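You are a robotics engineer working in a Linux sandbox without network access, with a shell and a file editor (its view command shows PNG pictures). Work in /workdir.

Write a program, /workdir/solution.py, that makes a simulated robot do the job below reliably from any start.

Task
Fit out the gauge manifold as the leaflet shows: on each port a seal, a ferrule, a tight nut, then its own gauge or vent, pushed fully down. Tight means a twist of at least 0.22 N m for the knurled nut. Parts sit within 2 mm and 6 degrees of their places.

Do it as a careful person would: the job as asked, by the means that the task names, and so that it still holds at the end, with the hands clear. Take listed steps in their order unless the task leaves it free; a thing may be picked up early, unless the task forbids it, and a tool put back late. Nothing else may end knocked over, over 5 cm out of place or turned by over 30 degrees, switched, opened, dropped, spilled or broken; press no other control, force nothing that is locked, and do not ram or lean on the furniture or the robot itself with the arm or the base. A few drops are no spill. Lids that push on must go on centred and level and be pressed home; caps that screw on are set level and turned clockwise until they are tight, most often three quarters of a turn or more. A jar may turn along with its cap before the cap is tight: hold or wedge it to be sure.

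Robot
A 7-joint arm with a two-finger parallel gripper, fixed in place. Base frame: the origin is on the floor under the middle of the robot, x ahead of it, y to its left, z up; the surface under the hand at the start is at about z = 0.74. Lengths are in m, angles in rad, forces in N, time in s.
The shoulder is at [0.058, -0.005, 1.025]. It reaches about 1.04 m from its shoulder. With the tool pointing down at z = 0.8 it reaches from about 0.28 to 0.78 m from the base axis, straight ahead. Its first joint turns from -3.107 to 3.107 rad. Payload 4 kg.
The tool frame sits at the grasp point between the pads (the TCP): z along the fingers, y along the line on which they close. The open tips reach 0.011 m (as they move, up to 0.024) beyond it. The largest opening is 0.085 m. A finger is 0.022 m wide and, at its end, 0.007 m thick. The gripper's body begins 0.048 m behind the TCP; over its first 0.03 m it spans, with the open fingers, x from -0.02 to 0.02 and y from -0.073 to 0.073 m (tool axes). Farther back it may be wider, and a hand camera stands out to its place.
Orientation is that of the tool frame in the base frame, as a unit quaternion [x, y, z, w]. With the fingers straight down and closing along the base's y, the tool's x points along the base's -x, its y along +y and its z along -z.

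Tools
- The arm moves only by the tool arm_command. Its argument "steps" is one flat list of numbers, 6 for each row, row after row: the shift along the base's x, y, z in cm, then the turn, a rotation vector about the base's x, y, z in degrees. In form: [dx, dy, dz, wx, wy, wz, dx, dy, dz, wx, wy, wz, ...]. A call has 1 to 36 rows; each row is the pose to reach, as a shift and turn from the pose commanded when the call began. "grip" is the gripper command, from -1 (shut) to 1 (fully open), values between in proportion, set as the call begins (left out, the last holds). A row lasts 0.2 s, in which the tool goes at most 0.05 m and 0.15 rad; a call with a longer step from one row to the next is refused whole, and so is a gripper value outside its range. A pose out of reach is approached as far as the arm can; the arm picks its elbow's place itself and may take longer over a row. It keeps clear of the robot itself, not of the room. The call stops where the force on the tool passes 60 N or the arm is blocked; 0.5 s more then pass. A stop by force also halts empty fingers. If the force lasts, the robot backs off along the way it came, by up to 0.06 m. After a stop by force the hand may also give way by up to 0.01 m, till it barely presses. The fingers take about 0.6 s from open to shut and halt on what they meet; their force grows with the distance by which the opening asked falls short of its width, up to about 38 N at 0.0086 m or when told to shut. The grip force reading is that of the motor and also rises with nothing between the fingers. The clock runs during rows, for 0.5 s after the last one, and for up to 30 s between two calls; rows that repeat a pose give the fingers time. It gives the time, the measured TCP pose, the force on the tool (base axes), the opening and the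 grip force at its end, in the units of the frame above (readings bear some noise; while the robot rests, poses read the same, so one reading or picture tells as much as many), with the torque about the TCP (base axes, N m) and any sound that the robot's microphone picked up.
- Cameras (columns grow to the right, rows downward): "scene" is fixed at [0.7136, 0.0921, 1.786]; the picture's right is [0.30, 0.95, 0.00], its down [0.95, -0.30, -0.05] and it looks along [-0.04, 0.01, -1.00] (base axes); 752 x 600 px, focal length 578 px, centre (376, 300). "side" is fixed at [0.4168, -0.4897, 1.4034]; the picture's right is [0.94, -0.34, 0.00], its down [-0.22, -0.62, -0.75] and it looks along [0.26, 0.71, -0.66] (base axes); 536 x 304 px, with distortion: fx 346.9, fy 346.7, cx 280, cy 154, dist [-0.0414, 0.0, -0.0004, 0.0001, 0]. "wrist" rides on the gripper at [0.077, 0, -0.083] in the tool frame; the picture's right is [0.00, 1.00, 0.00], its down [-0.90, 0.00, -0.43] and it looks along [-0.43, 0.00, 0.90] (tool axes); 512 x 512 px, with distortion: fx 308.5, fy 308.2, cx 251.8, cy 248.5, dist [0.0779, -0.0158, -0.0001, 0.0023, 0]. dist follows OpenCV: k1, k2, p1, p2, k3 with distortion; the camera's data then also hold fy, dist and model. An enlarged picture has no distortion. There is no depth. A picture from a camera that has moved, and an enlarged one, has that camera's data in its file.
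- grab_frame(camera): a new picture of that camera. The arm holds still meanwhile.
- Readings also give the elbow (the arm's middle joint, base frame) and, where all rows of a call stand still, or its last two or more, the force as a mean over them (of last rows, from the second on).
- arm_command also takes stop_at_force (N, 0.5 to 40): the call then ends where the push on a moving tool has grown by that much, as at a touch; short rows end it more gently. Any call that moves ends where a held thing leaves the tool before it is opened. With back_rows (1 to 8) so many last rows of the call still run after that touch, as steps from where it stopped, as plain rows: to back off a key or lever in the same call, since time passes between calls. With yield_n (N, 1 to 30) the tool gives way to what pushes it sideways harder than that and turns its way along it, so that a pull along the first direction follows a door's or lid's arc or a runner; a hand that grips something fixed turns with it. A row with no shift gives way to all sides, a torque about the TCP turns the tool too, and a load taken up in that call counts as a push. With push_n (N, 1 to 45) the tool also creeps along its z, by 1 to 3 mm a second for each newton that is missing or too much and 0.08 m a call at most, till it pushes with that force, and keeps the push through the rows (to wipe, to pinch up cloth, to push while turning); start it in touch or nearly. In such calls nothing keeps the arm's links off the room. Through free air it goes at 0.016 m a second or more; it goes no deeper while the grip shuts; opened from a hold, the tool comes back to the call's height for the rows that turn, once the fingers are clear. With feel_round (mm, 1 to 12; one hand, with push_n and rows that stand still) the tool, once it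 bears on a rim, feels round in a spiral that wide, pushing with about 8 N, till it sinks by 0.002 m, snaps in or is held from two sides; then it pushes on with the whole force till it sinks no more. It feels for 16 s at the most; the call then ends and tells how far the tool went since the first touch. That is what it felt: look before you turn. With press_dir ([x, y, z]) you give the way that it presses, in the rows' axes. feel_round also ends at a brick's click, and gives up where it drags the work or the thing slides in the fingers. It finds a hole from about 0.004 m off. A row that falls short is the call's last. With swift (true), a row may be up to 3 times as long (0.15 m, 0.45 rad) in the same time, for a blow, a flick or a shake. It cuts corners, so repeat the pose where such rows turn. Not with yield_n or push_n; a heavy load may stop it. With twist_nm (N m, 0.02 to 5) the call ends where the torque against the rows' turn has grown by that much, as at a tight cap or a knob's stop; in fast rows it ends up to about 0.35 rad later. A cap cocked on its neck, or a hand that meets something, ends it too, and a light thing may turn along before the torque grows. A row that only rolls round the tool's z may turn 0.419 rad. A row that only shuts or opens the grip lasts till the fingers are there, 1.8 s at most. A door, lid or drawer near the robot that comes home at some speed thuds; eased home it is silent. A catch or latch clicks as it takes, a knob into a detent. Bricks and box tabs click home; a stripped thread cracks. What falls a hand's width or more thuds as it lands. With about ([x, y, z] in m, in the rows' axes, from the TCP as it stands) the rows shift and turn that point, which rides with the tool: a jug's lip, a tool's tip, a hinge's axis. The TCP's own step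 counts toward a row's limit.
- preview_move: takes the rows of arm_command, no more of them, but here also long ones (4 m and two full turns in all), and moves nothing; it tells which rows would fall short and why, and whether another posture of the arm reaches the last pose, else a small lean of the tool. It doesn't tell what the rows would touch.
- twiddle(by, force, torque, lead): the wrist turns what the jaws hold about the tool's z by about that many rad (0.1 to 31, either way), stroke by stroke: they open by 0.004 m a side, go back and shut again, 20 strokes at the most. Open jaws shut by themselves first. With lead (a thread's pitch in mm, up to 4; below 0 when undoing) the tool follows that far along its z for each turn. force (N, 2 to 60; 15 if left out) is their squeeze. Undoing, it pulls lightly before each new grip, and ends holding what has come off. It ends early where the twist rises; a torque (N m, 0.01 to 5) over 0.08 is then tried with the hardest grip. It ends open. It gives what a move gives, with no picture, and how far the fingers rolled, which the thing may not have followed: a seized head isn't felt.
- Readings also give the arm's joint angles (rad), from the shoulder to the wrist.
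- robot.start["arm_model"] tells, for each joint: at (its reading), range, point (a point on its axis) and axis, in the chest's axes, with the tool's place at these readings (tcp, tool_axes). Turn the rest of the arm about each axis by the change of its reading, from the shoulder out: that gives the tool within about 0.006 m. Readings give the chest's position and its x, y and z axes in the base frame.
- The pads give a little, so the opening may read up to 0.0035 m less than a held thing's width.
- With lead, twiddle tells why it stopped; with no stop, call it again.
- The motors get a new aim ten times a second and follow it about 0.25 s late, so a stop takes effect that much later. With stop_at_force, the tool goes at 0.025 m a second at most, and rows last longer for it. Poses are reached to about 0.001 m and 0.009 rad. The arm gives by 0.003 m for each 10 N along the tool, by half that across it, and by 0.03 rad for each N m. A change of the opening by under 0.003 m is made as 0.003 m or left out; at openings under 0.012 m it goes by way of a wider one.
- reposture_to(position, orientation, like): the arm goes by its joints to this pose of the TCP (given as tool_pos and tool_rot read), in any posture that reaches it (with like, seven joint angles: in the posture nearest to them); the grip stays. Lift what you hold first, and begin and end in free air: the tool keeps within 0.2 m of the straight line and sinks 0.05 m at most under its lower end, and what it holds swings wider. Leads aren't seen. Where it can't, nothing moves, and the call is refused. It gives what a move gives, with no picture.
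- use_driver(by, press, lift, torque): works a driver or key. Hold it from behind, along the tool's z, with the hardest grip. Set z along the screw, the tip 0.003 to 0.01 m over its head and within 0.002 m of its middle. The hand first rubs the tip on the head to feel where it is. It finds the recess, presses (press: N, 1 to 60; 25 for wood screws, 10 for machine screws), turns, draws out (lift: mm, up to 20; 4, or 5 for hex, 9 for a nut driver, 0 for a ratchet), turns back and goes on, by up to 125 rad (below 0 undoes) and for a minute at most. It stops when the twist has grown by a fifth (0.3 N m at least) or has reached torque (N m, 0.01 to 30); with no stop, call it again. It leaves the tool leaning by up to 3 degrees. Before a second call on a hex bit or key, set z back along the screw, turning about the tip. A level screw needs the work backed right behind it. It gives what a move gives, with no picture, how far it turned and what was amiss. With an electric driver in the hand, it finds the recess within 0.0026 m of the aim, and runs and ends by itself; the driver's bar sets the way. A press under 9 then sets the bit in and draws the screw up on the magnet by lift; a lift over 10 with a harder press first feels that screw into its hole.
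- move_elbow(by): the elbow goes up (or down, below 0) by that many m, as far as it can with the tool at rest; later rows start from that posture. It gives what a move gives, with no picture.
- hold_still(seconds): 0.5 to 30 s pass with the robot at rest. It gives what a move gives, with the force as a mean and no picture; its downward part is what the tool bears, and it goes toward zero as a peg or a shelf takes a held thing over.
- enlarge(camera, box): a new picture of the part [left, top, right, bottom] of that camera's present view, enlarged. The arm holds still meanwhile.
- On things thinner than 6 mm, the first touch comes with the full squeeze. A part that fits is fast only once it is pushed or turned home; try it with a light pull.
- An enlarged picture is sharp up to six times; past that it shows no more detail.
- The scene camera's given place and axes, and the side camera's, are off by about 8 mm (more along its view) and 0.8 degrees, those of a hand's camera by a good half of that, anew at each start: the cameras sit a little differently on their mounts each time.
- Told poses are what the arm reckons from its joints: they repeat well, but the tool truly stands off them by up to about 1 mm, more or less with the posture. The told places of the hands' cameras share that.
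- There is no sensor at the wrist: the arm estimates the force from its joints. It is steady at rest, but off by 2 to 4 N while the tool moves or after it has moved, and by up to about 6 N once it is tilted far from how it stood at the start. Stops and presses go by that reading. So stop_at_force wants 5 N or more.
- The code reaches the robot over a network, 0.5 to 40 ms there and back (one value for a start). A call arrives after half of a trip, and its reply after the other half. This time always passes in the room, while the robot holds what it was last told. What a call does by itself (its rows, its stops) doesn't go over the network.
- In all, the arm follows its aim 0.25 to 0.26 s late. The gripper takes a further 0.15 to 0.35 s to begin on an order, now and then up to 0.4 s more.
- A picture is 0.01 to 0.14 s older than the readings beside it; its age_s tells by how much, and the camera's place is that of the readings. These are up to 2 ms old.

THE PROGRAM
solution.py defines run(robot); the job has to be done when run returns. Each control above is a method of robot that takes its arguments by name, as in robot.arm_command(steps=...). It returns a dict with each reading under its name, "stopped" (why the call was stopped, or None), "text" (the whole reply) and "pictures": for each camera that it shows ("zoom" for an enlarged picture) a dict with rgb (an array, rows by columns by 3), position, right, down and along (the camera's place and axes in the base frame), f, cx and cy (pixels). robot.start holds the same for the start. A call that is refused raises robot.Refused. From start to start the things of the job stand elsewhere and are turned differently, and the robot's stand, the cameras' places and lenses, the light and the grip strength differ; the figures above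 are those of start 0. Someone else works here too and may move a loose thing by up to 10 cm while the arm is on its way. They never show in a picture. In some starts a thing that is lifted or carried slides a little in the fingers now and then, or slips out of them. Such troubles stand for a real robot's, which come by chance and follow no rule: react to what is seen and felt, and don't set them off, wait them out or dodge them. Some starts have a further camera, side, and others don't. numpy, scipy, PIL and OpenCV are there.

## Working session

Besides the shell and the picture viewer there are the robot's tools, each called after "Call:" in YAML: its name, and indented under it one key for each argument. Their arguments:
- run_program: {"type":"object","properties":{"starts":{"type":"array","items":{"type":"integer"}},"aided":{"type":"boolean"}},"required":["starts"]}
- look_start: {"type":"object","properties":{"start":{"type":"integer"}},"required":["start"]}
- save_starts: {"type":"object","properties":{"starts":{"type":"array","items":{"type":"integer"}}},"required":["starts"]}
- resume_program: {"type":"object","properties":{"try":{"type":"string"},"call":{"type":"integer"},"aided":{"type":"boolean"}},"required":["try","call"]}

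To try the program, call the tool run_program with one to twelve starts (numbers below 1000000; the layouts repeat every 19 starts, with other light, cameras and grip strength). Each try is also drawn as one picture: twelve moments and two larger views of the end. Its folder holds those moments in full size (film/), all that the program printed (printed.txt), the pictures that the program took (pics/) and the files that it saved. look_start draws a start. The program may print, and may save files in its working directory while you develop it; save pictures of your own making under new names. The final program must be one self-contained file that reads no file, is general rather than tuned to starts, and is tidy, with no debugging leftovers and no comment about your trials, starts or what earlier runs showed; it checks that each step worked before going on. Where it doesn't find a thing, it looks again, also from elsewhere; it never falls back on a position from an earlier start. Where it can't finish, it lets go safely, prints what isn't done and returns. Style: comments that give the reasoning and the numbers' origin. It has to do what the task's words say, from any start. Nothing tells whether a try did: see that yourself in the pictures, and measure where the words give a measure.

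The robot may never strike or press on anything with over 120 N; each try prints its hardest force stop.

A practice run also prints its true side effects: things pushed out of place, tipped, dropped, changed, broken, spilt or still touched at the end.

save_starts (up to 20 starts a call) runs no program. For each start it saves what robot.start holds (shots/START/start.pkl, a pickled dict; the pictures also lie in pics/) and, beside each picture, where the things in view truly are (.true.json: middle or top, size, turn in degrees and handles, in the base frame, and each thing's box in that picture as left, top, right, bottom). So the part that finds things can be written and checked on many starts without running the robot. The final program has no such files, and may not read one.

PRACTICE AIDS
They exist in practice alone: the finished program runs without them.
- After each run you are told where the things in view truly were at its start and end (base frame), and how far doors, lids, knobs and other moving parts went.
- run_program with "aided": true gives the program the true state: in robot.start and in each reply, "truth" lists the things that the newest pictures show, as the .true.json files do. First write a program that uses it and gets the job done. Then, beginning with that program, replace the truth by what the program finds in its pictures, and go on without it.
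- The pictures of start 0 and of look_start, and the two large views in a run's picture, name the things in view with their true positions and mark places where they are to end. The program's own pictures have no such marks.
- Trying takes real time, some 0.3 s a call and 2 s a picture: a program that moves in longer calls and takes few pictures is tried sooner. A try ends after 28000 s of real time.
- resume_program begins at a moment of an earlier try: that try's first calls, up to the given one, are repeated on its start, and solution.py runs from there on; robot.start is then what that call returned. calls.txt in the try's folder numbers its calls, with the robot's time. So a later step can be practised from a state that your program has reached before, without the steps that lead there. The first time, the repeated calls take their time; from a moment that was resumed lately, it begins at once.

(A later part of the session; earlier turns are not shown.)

Call:
run_program:
  starts: [205,206,207,208,209,210,211,212,213,214]
  aided: true

```text
start 205: the program ran to its end; ended at 598 s after 359 calls; force stops 0; side effects: none; picture: runs/077_start205/film.png
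truly, at the start (base frame, m): rubber seal middle [0.727, -0.2, 0.757], turned -99.0 degrees; brass ferrule middle [0.55, -0.07, 0.745], turned -33.0 degrees; thermal gauge middle [0.64, 0.527, 0.794], turned -82.0 degrees; rubber seal middle [0.736, -0.141, 0.757], turned -99.0 degrees; brass ferrule middle [0.563, 0.079, 0.745], turned -140.0 degrees; thermocouple gauge middle [0.576, 0.234, 0.793], turned -18.0 degrees; rubber seal middle [0.668, -0.191, 0.757], turned -99.0 degrees; brass ferrule middle [0.766, 0.221, 0.745], turned 42.0 degrees; cold cathode gauge middle [0.755, 0.302, 0.795], turned -104.0 degrees; rubber seal middle [0.677, -0.132, 0.757], turned -99.0 degrees; brass ferrule middle [0.483, 0.323, 0.745], turned -24.0 degrees; vent fitting middle [0.495, 0.424, 0.786], turned 6.0 degrees; knurled nut middle [0.461, -0.043, 0.749], turned 99.0 degrees; knurled nut middle [0.633, 0.099, 0.749], turned -66.0 degrees; knurled nut middle [0.553, -0.154, 0.749], turned 163.0 degrees; knurled nut middle [0.566, 0.001, 0.749], turned -30.0 degrees
truly, at the end (base frame, m): 
Not done on port 1 from the end cap: tightening, vent fitting
Not done on port 2 from the end cap: tightening, cold cathode gauge
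Not done on port 3 from the end cap: tightening, thermocouple gauge
Not done on port 4 from the end cap: tightening, thermal gauge
calls 359 wall 785

start 206: the program ran to its end; ended at 937 s after 477 calls; force stops 0; side effects: none; picture: runs/077_start206/film.png
truly, at the start (base frame, m): rubber seal middle [0.665, -0.076, 0.757], turned -58.0 degrees; brass ferrule middle [0.416, 0.224, 0.745], turned 170.0 degrees; thermal gauge middle [0.473, 0.514, 0.794], turned -101.0 degrees; rubber seal middle [0.633, -0.025, 0.757], turned -58.0 degrees; brass ferrule middle [0.684, 0.231, 0.745], turned 63.0 degrees; thermocouple gauge middle [0.544, 0.392, 0.793], turned 31.0 degrees; rubber seal middle [0.614, -0.108, 0.757], turned -58.0 degrees; brass ferrule middle [0.572, 0.231, 0.745], turned 33.0 degrees; cold cathode gauge middle [0.531, 0.313, 0.795], turned 143.0 degrees; rubber seal middle [0.582, -0.057, 0.757], turned -58.0 degrees; brass ferrule middle [0.464, 0.267, 0.745], turned 166.0 degrees; vent fitting middle [0.591, 0.636, 0.786], turned -7.0 degrees; knurled nut middle [0.484, 0.087, 0.749], turned 70.0 degrees; knurled nut middle [0.549, 0.148, 0.749], turned -99.0 degrees; knurled nut middle [0.468, -0.142, 0.749], turned -74.0 degrees; knurled nut middle [0.501, -0.05, 0.749], turned 3.0 degrees
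truly, at the end (base frame, m): 
Not done on port 1 from the end cap: tightening, vent fitting
Not done on port 2 from the end cap: tightening, cold cathode gauge
Not done on port 3 from the end cap: tightening, thermocouple gauge
Not done on port 4 from the end cap: tightening, thermal gauge
calls 477 wall 1140

start 207: the program ran to its end; ended at 947 s after 758 calls; force stops 0; side effects: none; picture: runs/077_start207/film.png
truly, at the start (base frame, m): rubber seal middle [0.618, -0.231, 0.757], turned -76.0 degrees; brass ferrule middle [0.533, 0.052, 0.745], turned -138.0 degrees; thermal gauge middle [0.483, 0.49, 0.794], turned 121.0 degrees; rubber seal middle [0.603, -0.172, 0.757], turned -76.0 degrees; brass ferrule middle [0.678, 0.031, 0.745], turned -115.0 degrees; thermocouple gauge middle [0.667, 0.264, 0.793], turned 170.0 degrees; rubber seal middle [0.559, -0.245, 0.757], turned -76.0 degrees; brass ferrule middle [0.651, 0.107, 0.745], turned -83.0 degrees; cold cathode gauge middle [0.386, 0.378, 0.795], turned 75.0 degrees; rubber seal middle [0.545, -0.187, 0.757], turned -76.0 degrees; brass ferrule middle [0.444, -0.05, 0.745], turned -47.0 degrees; vent fitting middle [0.442, 0.145, 0.786], turned -105.0 degrees; knurled nut middle [0.407, -0.122, 0.749], turned -1.0 degrees; knurled nut middle [0.675, 0.201, 0.749], turned 51.0 degrees; knurled nut middle [0.76, -0.244, 0.749], turned 58.0 degrees; knurled nut middle [0.502, -0.322, 0.749], turned 78.0 degrees
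truly, at the end (base frame, m): 
Not done on port 1 from the end cap: nut, tightening, vent fitting
Not done on port 2 from the end cap: tightening, cold cathode gauge
Not done on port 3 from the end cap: tightening, thermocouple gauge
Not done on port 4 from the end cap: tightening, thermal gauge
calls 758 wall 1153

start 208: the program ran to its end; ended at 905 s after 815 calls; force stops 0; side effects: vm nut2 on the floor; picture: runs/077_start208/film.png
truly, at the start (base frame, m): rubber seal middle [0.701, -0.187, 0.757], turned -102.0 degrees; brass ferrule middle [0.516, 0.282, 0.745], turned 55.0 degrees; thermal gauge middle [0.877, 0.398, 0.794], turned 172.0 degrees; rubber seal middle [0.713, -0.129, 0.757], turned -102.0 degrees; brass ferrule middle [0.473, 0.198, 0.745], turned 87.0 degrees; thermocouple gauge middle [0.717, 0.548, 0.793], turned -31.0 degrees; rubber seal middle [0.642, -0.175, 0.757], turned -102.0 degrees; brass ferrule middle [0.484, 0.392, 0.745], turned 139.0 degrees; cold cathode gauge middle [0.564, 0.197, 0.795], turned -106.0 degrees; rubber seal middle [0.655, -0.117, 0.757], turned -102.0 degrees; brass ferrule middle [0.805, 0.418, 0.745], turned 121.0 degrees; vent fitting middle [0.722, 0.137, 0.786], turned -58.0 degrees; knurled nut middle [0.579, 0.106, 0.749], turned 151.0 degrees; knurled nut middle [0.791, -0.284, 0.749], turned 143.0 degrees; knurled nut middle [0.567, -0.133, 0.749], turned 129.0 degrees; knurled nut middle [0.507, 0.058, 0.749], turned 46.0 degrees
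truly, at the end (base frame, m): brass ferrule middle [0.685, 0.07, 0.818], turned -174.0 degrees; thermal gauge middle [0.877, 0.398, 0.794], turned 172.0 degrees; brass ferrule middle [0.686, 0.15, 0.818], turned 35.0 degrees; thermocouple gauge middle [0.717, 0.548, 0.793], turned -31.0 degrees; brass ferrule middle [0.685, -0.01, 0.818], turned 128.0 degrees; cold cathode gauge middle [0.564, 0.197, 0.795], turned -106.0 degrees; brass ferrule middle [0.685, 0.23, 0.818], turned 91.0 degrees; vent fitting middle [0.722, 0.137, 0.786], turned -58.0 degrees; knurled nut middle [0.685, 0.07, 0.822], turned 122.0 degrees; knurled nut middle [0.685, 0.15, 0.822], turned 144.0 degrees; knurled nut middle [-0.499, 1.038, 0.02], turned 96.0 degrees; knurled nut middle [0.685, -0.01, 0.822], turned 46.0 degrees; seal board middle [0.678, -0.152, 0.747], turned -102.0 degrees
Not done on port 1 from the end cap: tightening, vent fitting
Not done on port 2 from the end cap: tightening, cold cathode gauge
Not done on port 3 from the end cap: tightening, thermocouple gauge
Not done on port 4 from the end cap: nut, tightening, thermal gauge
calls 815 wall 1050

start 209: the program ran to its end; ended at 1751 s after 863 calls; force stops 0; side effects: vm nut3 is still touched; picture: runs/077_start209/film.png
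truly, at the start (base frame, m): rubber seal middle [0.741, -0.128, 0.757], turned -98.0 degrees; brass ferrule middle [0.728, 0.135, 0.745], turned 113.0 degrees; thermal gauge middle [0.585, 0.206, 0.794], turned 79.0 degrees; rubber seal middle [0.749, -0.069, 0.757], turned -98.0 degrees; brass ferrule middle [0.511, 0.061, 0.745], turned -15.0 degrees; thermocouple gauge middle [0.634, 0.291, 0.793], turned 178.0 degrees; rubber seal middle [0.682, -0.12, 0.757], turned -98.0 degrees; brass ferrule middle [0.571, 0.437, 0.745], turned 134.0 degrees; cold cathode gauge middle [0.795, 0.562, 0.795], turned -150.0 degrees; rubber seal middle [0.69, -0.061, 0.757], turned -98.0 degrees; brass ferrule middle [0.554, 0.274, 0.745], turned 85.0 degrees; vent fitting middle [0.812, 0.394, 0.786], turned 4.0 degrees; knurled nut middle [0.581, 0.083, 0.749], turned 25.0 degrees; knurled nut middle [0.777, 0.028, 0.749], turned -146.0 degrees; knurled nut middle [0.786, 0.149, 0.749], turned -101.0 degrees; knurled nut middle [0.575, -0.137, 0.749], turned -13.0 degrees
truly, at the end (base frame, m): rubber seal middle [0.685, 0.12, 0.81], turned -93.0 degrees; brass ferrule middle [0.685, 0.28, 0.818], turned 112.0 degrees; thermal gauge middle [0.486, 0.361, 0.794], turned 79.0 degrees; rubber seal middle [0.685, 0.04, 0.811], turned -92.0 degrees; brass ferrule middle [0.685, 0.12, 0.817], turned -15.0 degrees; thermocouple gauge middle [0.634, 0.291, 0.793], turned 178.0 degrees; rubber seal middle [0.685, 0.28, 0.811], turned 40.0 degrees; brass ferrule middle [0.685, 0.04, 0.818], turned 125.0 degrees; cold cathode gauge middle [0.795, 0.562, 0.795], turned -150.0 degrees; rubber seal middle [0.685, 0.2, 0.811], turned -43.0 degrees; brass ferrule middle [0.685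, 0.2, 0.818], turned 116.0 degrees; vent fitting middle [0.812, 0.394, 0.786], turned 4.0 degrees; knurled nut middle [0.685, 0.12, 0.822], turned 17.0 degrees; knurled nut middle [0.838, 0.015, 0.749], turned -147.0 degrees; knurled nut middle [0.786, 0.149, 0.749], turned -101.0 degrees; knurled nut middle [0.687, 0.121, 0.896], turned 0.0 degrees
Stopped: Trouble('there is no room to set the nut down')
Traceback (most recent call last):
  File "solution.py", line 2101, in run
    stage()
    ~~~~~^^
  File "solution.py", line 2091, in leave
    self.recover(set_down=True)
    ~~~~~~~~~~~~^^^^^^^^^^^^^^^
  File "solution.py", line 1969, in recover
    self.free_hand()
    ~~~~~~~~~~~~~~^^
  File "solution.py", line 1728, in free_hand
    raise Trouble(f"there is no room to set the {self.held.name} down")
<run_path>.Trouble: there is no room to set the nut down
Not done on port 1 from the end cap: nut, tightening, vent fitting
Not done on port 2 from the end cap: nut, tightening, cold cathode gauge
Not done on port 3 from the end cap: nut, tightening, thermocouple gauge
Not done on port 4 from the end cap: nut, tightening, thermal gauge
calls 863 wall 2717

start 210: the program ran to its end; ended at 679 s after 422 calls; force stops 0; side effects: none; picture: runs/077_start210/film.png
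truly, at the start (base frame, m): rubber seal middle [0.644, -0.123, 0.757], turned -124.0 degrees; brass ferrule middle [0.633, 0.076, 0.745], turned -145.0 degrees; thermal gauge middle [0.671, 0.284, 0.794], turned 43.0 degrees; rubber seal middle [0.678, -0.073, 0.757], turned -124.0 degrees; brass ferrule middle [0.687, 0.142, 0.745], turned -100.0 degrees; thermocouple gauge middle [0.766, 0.567, 0.793], turned 91.0 degrees; rubber seal middle [0.595, -0.089, 0.757], turned -124.0 degrees; brass ferrule middle [0.452, 0.607, 0.745], turned 88.0 degrees; cold cathode gauge middle [0.625, 0.462, 0.795], turned -105.0 degrees; rubber seal middle [0.629, -0.039, 0.757], turned -124.0 degrees; brass ferrule middle [0.418, 0.119, 0.745], turned -125.0 degrees; vent fitting middle [0.402, 0.415, 0.786], turned 146.0 degrees; knurled nut middle [0.474, 0.449, 0.749], turned -63.0 degrees; knurled nut middle [0.496, 0.269, 0.749], turned -69.0 degrees; knurled nut middle [0.459, -0.074, 0.749], turned -170.0 degrees; knurled nut middle [0.423, 0.013, 0.749], turned 77.0 degrees
truly, at the end (base frame, m): brass ferrule middle [0.587, 0.22, 0.819], turned -148.0 degrees; thermal gauge middle [0.671, 0.284, 0.794], turned 43.0 degrees; rubber seal middle [0.585, 0.22, 0.811], turned -77.0 degrees; brass ferrule middle [0.585, 0.14, 0.818], turned -101.0 degrees; thermocouple gauge middle [0.766, 0.567, 0.793], turned 91.0 degrees; rubber seal middle [0.585, 0.38, 0.811], turned -164.0 degrees; brass ferrule middle [0.585, 0.3, 0.818], turned 87.0 degrees; cold cathode gauge middle [0.625, 0.462, 0.795], turned -105.0 degrees; brass ferrule middle [0.585, 0.38, 0.818], turned -124.0 degrees; vent fitting middle [0.402, 0.415, 0.786], turned 146.0 degrees; knurled nut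 middle [0.585, 0.14, 0.822], turned -63.0 degrees; knurled nut middle [0.585, 0.22, 0.822], turned 163.0 degrees; knurled nut middle [0.585, 0.38, 0.822], turned -169.0 degrees; knurled nut middle [0.585, 0.3, 0.822], turned 78.0 degrees; gauge holder middle [0.595, 0.56, 0.754], turned -90.0 degrees; leaflet middle [0.853, 0.21, 0.873], turned -98.0 degrees
Not done on port 1 from the end cap: tightening, vent fitting
Not done on port 2 from the end cap: tightening, cold cathode gauge
Not done on port 3 from the end cap: tightening, thermocouple gauge
Not done on port 4 from the end cap: tightening, thermal gauge
calls 422 wall 824

start 211: the program ran to its end; ended at 615 s after 360 calls; force stops 0; side effects: none; picture: runs/077_start211/film.png
truly, at the start (base frame, m): rubber seal middle [0.702, -0.128, 0.757], turned -98.0 degrees; brass ferrule middle [0.422, 0.264, 0.745], turned 147.0 degrees; thermal gauge middle [0.691, 0.646, 0.794], turned 3.0 degrees; rubber seal middle [0.711, -0.069, 0.757], turned -98.0 degrees; brass ferrule middle [0.572, -0.065, 0.745], turned 161.0 degrees; thermocouple gauge middle [0.518, 0.265, 0.793], turned 33.0 degrees; rubber seal middle [0.643, -0.12, 0.757], turned -98.0 degrees; brass ferrule middle [0.468, 0.203, 0.745], turned 25.0 degrees; cold cathode gauge middle [0.809, 0.632, 0.795], turned 105.0 degrees; rubber seal middle [0.651, -0.06, 0.757], turned -98.0 degrees; brass ferrule middle [0.553, 0.412, 0.745], turned 172.0 degrees; vent fitting middle [0.542, 0.216, 0.754], turned 111.0 degrees; knurled nut middle [0.58, 0.026, 0.749], turned 101.0 degrees; knurled nut middle [0.726, 0.014, 0.749], turned 23.0 degrees; knurled nut middle [0.495, 0.12, 0.749], turned 173.0 degrees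; knurled nut middle [0.542, -0.195, 0.749], turned 93.0 degrees
truly, at the end (base frame, m): 
Not done on port 1 from the end cap: tightening, vent fitting
Not done on port 2 from the end cap: tightening, cold cathode gauge
Not done on port 3 from the end cap: tightening, thermocouple gauge
Not done on port 4 from the end cap: tightening, thermal gauge
calls 360 wall 777

start 212: the program ran to its end; ended at 765 s after 388 calls; force stops 0; side effects: none; picture: runs/077_start212/film.png
truly, at the start (base frame, m): rubber seal middle [0.357, -0.568, 0.757], turned -114.0 degrees; brass ferrule middle [0.44, -0.596, 0.745], turned -49.0 degrees; thermal gauge middle [0.844, -0.1, 0.794], turned 40.0 degrees; rubber seal middle [0.381, -0.514, 0.757], turned -114.0 degrees; brass ferrule middle [0.663, -0.26, 0.745], turned -14.0 degrees; thermocouple gauge middle [0.506, -0.257, 0.793], turned -128.0 degrees; rubber seal middle [0.302, -0.544, 0.757], turned -114.0 degrees; brass ferrule middle [0.503, -0.17, 0.745], turned 84.0 degrees; cold cathode gauge middle [0.614, -0.118, 0.795], turned -138.0 degrees; rubber seal middle [0.326, -0.489, 0.757], turned -114.0 degrees; brass ferrule middle [0.677, 0.014, 0.745], turned 135.0 degrees; vent fitting middle [0.6, -0.395, 0.786], turned -26.0 degrees; knurled nut middle [0.475, -0.321, 0.749], turned 120.0 degrees; knurled nut middle [0.403, -0.253, 0.749], turned -31.0 degrees; knurled nut middle [0.344, -0.369, 0.749], turned 110.0 degrees; knurled nut middle [0.256, -0.398, 0.749], turned -4.0 degrees
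truly, at the end (base frame, m): rubber seal middle [0.498, -0.4, 0.811], turned -118.0 degrees; brass ferrule middle [0.555, -0.343, 0.818], turned -8.0 degrees; thermal gauge middle [0.844, -0.1, 0.794], turned 40.0 degrees; rubber seal middle [0.6, -0.355, 0.742], turned 150.0 degrees; brass ferrule middle [0.663, -0.26, 0.745], turned -14.0 degrees; thermocouple gauge middle [0.506, -0.257, 0.793], turned -128.0 degrees; rubber seal middle [0.556, -0.343, 0.811], turned -106.0 degrees; brass ferrule middle [0.442, -0.456, 0.818], turned 84.0 degrees; cold cathode gauge middle [0.614, -0.118, 0.795], turned -138.0 degrees; rubber seal middle [0.442, -0.456, 0.811], turned -120.0 degrees; brass ferrule middle [0.499, -0.399, 0.818], turned 143.0 degrees; vent fitting middle [0.215, -0.484, 0.786], turned -38.0 degrees; knurled nut middle [0.482, -0.351, 0.749], turned 128.0 degrees; knurled nut middle [0.555, -0.343, 0.822], turned -31.0 degrees; knurled nut middle [0.442, -0.456, 0.822], turned 109.0 degrees; knurled nut middle [0.499, -0.399, 0.822], turned -4.0 degrees
Not done on port 1 from the end cap: tightening, vent fitting
Not done on port 2 from the end cap: tightening, cold cathode gauge
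Not done on port 3 from the end cap: tightening, thermocouple gauge
Not done on port 4 from the end cap: seal, ferrule, nut, tightening, thermal gauge
calls 388 wall 992

start 213: the program ran to its end; ended at 641 s after 391 calls; force stops 0; side effects: none; picture: runs/077_start213/film.png
truly, at the start (base frame, m): rubber seal middle [0.579, -0.179, 0.757], turned -79.0 degrees; brass ferrule middle [0.411, 0.183, 0.745], turned 1.0 degrees; thermal gauge middle [0.39, 0.252, 0.794], turned -89.0 degrees; rubber seal middle [0.568, -0.12, 0.757], turned -79.0 degrees; brass ferrule middle [0.688, 0.05, 0.745], turned -10.0 degrees; thermocouple gauge middle [0.471, 0.528, 0.793], turned 74.0 degrees; rubber seal middle [0.52, -0.19, 0.757], turned -79.0 degrees; brass ferrule middle [0.354, 0.002, 0.745], turned -81.0 degrees; cold cathode gauge middle [0.56, 0.429, 0.795], turned 167.0 degrees; rubber seal middle [0.509, -0.131, 0.757], turned -79.0 degrees; brass ferrule middle [0.436, 0.056, 0.745], turned -11.0 degrees; vent fitting middle [0.491, 0.051, 0.786], turned -114.0 degrees; knurled nut middle [0.424, -0.111, 0.749], turned -78.0 degrees; knurled nut middle [0.682, -0.07, 0.749], turned -85.0 degrees; knurled nut middle [0.489, 0.174, 0.749], turned 139.0 degrees; knurled nut middle [0.479, -0.036, 0.749], turned -76.0 degrees
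truly, at the end (base frame, m): 
Not done on port 1 from the end cap: tightening, vent fitting
Not done on port 2 from the end cap: tightening, cold cathode gauge
Not done on port 3 from the end cap: tightening, thermocouple gauge
Not done on port 4 from the end cap: tightening, thermal gauge
calls 391 wall 803

start 214: the program ran to its end; ended at 695 s after 388 calls; force stops 0; side effects: none; picture: runs/077_start214/film.png
truly, at the start (base frame, m): rubber seal middle [0.684, -0.02, 0.757], turned -67.0 degrees; brass ferrule middle [0.518, 0.404, 0.745], turned -134.0 degrees; thermal gauge middle [0.5, 0.313, 0.794], turned -74.0 degrees; rubber seal middle [0.661, 0.035, 0.757], turned -67.0 degrees; brass ferrule middle [0.674, 0.223, 0.745], turned -33.0 degrees; thermocouple gauge middle [0.731, 0.253, 0.793], turned -19.0 degrees; rubber seal middle [0.629, -0.044, 0.757], turned -67.0 degrees; brass ferrule middle [0.61, 0.686, 0.745], turned 123.0 degrees; cold cathode gauge middle [0.484, 0.513, 0.795], turned -116.0 degrees; rubber seal middle [0.605, 0.011, 0.757], turned -67.0 degrees; brass ferrule middle [0.755, 0.587, 0.745], turned -171.0 degrees; vent fitting middle [0.421, 0.324, 0.786], turned 111.0 degrees; knurled nut middle [0.686, 0.116, 0.749], turned -146.0 degrees; knurled nut middle [0.517, -0.073, 0.749], turned 29.0 degrees; knurled nut middle [0.477, 0.194, 0.749], turned -145.0 degrees; knurled nut middle [0.692, -0.133, 0.749], turned 149.0 degrees
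truly, at the end (base frame, m): rubber seal middle [0.635, 0.22, 0.811], turned -69.0 degrees; brass ferrule middle [0.635, 0.14, 0.818], turned -144.0 degrees; thermal gauge middle [0.5, 0.313, 0.794], turned -74.0 degrees; rubber seal middle [0.635, 0.38, 0.811], turned 59.0 degrees; brass ferrule middle [0.636, 0.22, 0.818], turned -33.0 degrees; thermocouple gauge middle [0.731, 0.253, 0.793], turned -19.0 degrees; rubber seal middle [0.635, 0.14, 0.811], turned -70.0 degrees; brass ferrule middle [0.635, 0.38, 0.818], turned -172.0 degrees; cold cathode gauge middle [0.484, 0.513, 0.795], turned -116.0 degrees; brass ferrule middle [0.635, 0.3, 0.818], turned 145.0 degrees; vent fitting middle [0.421, 0.324, 0.786], turned 111.0 degrees; knurled nut middle [0.635, 0.38, 0.822], turned -135.0 degrees; knurled nut middle [0.635, 0.14, 0.822], turned 29.0 degrees; knurled nut middle [0.635, 0.3, 0.822], turned -127.0 degrees; knurled nut middle [0.635, 0.22, 0.822], turned 149.0 degrees; gauge holder middle [0.645, 0.56, 0.754], turned -90.0 degrees
Not done on port 1 from the end cap: tightening, vent fitting
Not done on port 2 from the end cap: tightening, cold cathode gauge
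Not done on port 3 from the end cap: tightening, thermocouple gauge
Not done on port 4 from the end cap: tightening, thermal gauge
calls 388 wall 844
```

```bash
cd /workdir && grep -c "TEST DROP" runs/077_start*/log.txt | tr '\n' ' '; for r in 207 209 212; do echo "=== $r"; grep -E "TEST DROP|TROUBLE|pinch|drag|search|set aside" runs/077_start$r/log.txt | awk -v r=$r '{n=substr($1,2,length($1)-2)+0; if((r==207&&n>200)||(r==209&&n>250)||r==212) print}' | head -24 | cut -c1-150; done
```

```text
runs/077_start205/log.txt:4 runs/077_start206/log.txt:4 runs/077_start207/log.txt:2 runs/077_start208/log.txt:4 runs/077_start209/log.txt:4 runs/077_start210/log.txt:4 runs/077_start211/log.txt:4 runs/077_start212/log.txt:4 runs/077_start213/log.txt:4 runs/077_start214/log.txt:4 === 207
[210] TEST DROP nut 0.988 [ 0.5853 -0.0633  0.8952]
[213] TROUBLE test drop
[222] TROUBLE the nut does not lie as it seemed to
[232] pinch FAILED 0
[233] pinch 0.0497 0.1 [-1.4  3.   1.2]
[241] pinch FAILED 0
[242] pinch 0.0486 0 [-0.9  0.8  0.9]
[250] pinch FAILED 0
[251] pinch 0.0486 0.1 [-1.7  1.4  0.3]
[259] pinch FAILED 0
[260] pinch 0.0486 0.1 [-1.7  1.9  1.4]
[268] pinch FAILED 0
[269] pinch 0.0486 0 [-1.1  1.7  1.4]
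[277] pinch FAILED 0
[278] pinch 0.0486 0 [-1.4  0.3  1.1]
[286] pinch FAILED 0
[287] pinch 0.0486 0.1 [-1.6  1.9  1.2]
[291] TROUBLE there is no nut where one seemed to be
[299] TROUBLE the nut does not lie as it seemed to
[305] TROUBLE the fallen nut can't be got at
[426] search ['nut'] []
[487] TROUBLE the nut does not lie as it seemed to
[493] TROUBLE the fallen nut can't be got at
[616] search [] [('nut', array([0.5896, 0.1839, 0.8401]))]
=== 209
[281] TEST DROP ferrule 0.8919 [0.6721 0.2089 0.8971]
[284] TROUBLE test drop
[293] search [] []
[335] TEST DROP nut 0.9928 [0.6845 0.0394 0.8953]
[338] TROUBLE test drop
[345] TROUBLE the nut does not lie as it seemed to
[361] TROUBLE the nut does not go in
[368] TROUBLE the nut does not go in
[391] TROUBLE the nut does not go in
[398] TROUBLE the nut does not go in
[407] TROUBLE the nut does not go in
[414] TROUBLE the nut does not go in
[421] TROUBLE the nut does not go in
[428] TROUBLE the nut does not go in
[435] TROUBLE the nut does not go in
[442] TROUBLE the nut does not go in
[449] TROUBLE the nut does not go in
[456] TROUBLE the nut does not go in
[463] TROUBLE the nut does not go in
[470] TROUBLE the nut does not go in
[477] TROUBLE the nut does not go in
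[484] TROUBLE the nut does not go in
[491] TROUBLE the nut does not go in
[498] TROUBLE the nut does not go in
=== 212
[35] search [] []
[94] TEST DROP seal 0.5318 [ 0.518  -0.409   0.8956]
[97] TROUBLE test drop
[102] set aside vent fitting [ 0.5993 -0.3952  0.7864] [ 0.2154 -0.4844  0.7404] False
[112] TROUBLE stopped in row 7: the held thing left the tool; the commanded pose is now the measured one
[123] TEST DROP seal 0.6797 [ 0.5996 -0.3351  0.897 ]
[126] TROUBLE test drop
[178] search [] [('seal', array([ 0.6162, -0.3359,  0.7482]))]
[184] pinch FAILED 0
[185] pinch 0.036 0.1 [ 0.9  0.1 -0.5]
[192] pinch FAILED 0
[193] pinch 0.036 0 [ 0.2 -1.2 -1. ]
[200] pinch FAILED 0
[201] pinch 0.036 0 [ 0.6 -0.7 -0.6]
[208] pinch FAILED 0
[209] pinch 0.036 0.8 [0.8 1.4 1. ]
[216] pinch FAILED 0
[217] pinch 0.036 0.1 [ 0.6 -1.   0.1]
[224] pinch FAILED 0
[225] pinch 0.036 0.1 [ 0.4  0.6 -0.2]
[232] pinch FAILED 0
[233] pinch 0.036 0.1 [ 0.5 -0.6 -0.1]
[240] pinch FAILED 0
[241] pinch 0.036 0 [ 0.9  0.3 -0.4]
```

```bash
cd /workdir && ls dev dev/src && wc -l dev/src/* && ls runs | tail -15
```

```text
dev:
b.sh
ba0.py
base0.py
base1.py
build.sh
cal.pkl
calls.py
cat.py
drops.py
ds.py
e1.py
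e10.py
e2.py
e3.py
e4.py
e5.py
e6.py
e7.py
e8.py
e9.py
ed.py
final.py
fixed.pkl
hand.py
holds.py
lg.sh
lib.py
mont.py
pm.py
pm2.py
prof.py
q.py
r.sh
sim.py
sim2.py
sim3.py
solution_064.py
src
src_026
src_029
src_034
src_035
src_036
src_038
src_039
src_051
src_053
src_055
src_058
src_062
src_064
src_069
strays.pkl
sum.py
t1.py
t10.py
t11.py
t12.py
t13.py
t14.py
t15.py
t16.py
t17.py
t18.py
t19.py
t2.py
t20.py
t21.py
t22.py
t23.py
t24.py
t25.py
t26.py
t27.py
t28.py
t29.py
t3.py
t30.py
t31.py
t32.py
t33.py
t34.py
t35.py
t36.py
t37.py
t38.py
t39.py
t4.py
t40.py
t41.py
t42.py
t5.py
t6.py
t7.py
t8.py
t9.py
unused.py
vis0.py

dev/src:
a_head.py
b_vision.py
c_world.py
d_arm.py
e_plan.py
f_job.py
rec.py
x1.py
x10.py
x11.py
x12.py
x13.py
x14.py
x15.py
x16.py
x17.py
x18.py
x19.py
x2.py
x20.py
x21.py
x22.py
x23.py
x3.py
x4.py
x5.py
x6.py
x7.py
x8.py
x9.py
   227 dev/src/a_head.py
   402 dev/src/b_vision.py
   246 dev/src/c_world.py
   210 dev/src/d_arm.py
   189 dev/src/e_plan.py
   834 dev/src/f_job.py
    64 dev/src/rec.py
    16 dev/src/x1.py
    35 dev/src/x10.py
    19 dev/src/x11.py
    10 dev/src/x12.py
     6 dev/src/x13.py
     8 dev/src/x14.py
    11 dev/src/x15.py
     7 dev/src/x16.py
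    35 dev/src/x17.py
    21 dev/src/x18.py
    32 dev/src/x19.py
     2 dev/src/x2.py
    33 dev/src/x20.py
    26 dev/src/x21.py
     4 dev/src/x22.py
    18 dev/src/x23.py
    26 dev/src/x3.py
    10 dev/src/x4.py
    31 dev/src/x5.py
    12 dev/src/x6.py
    16 dev/src/x7.py
    17 dev/src/x8.py
     8 dev/src/x9.py
  2575 total
072_start192
073_start192
074_start197
075_start192
076_start202
077_start205
077_start206
077_start207
077_start208
077_start209
077_start210
077_start211
077_start212
077_start213
077_start214
```

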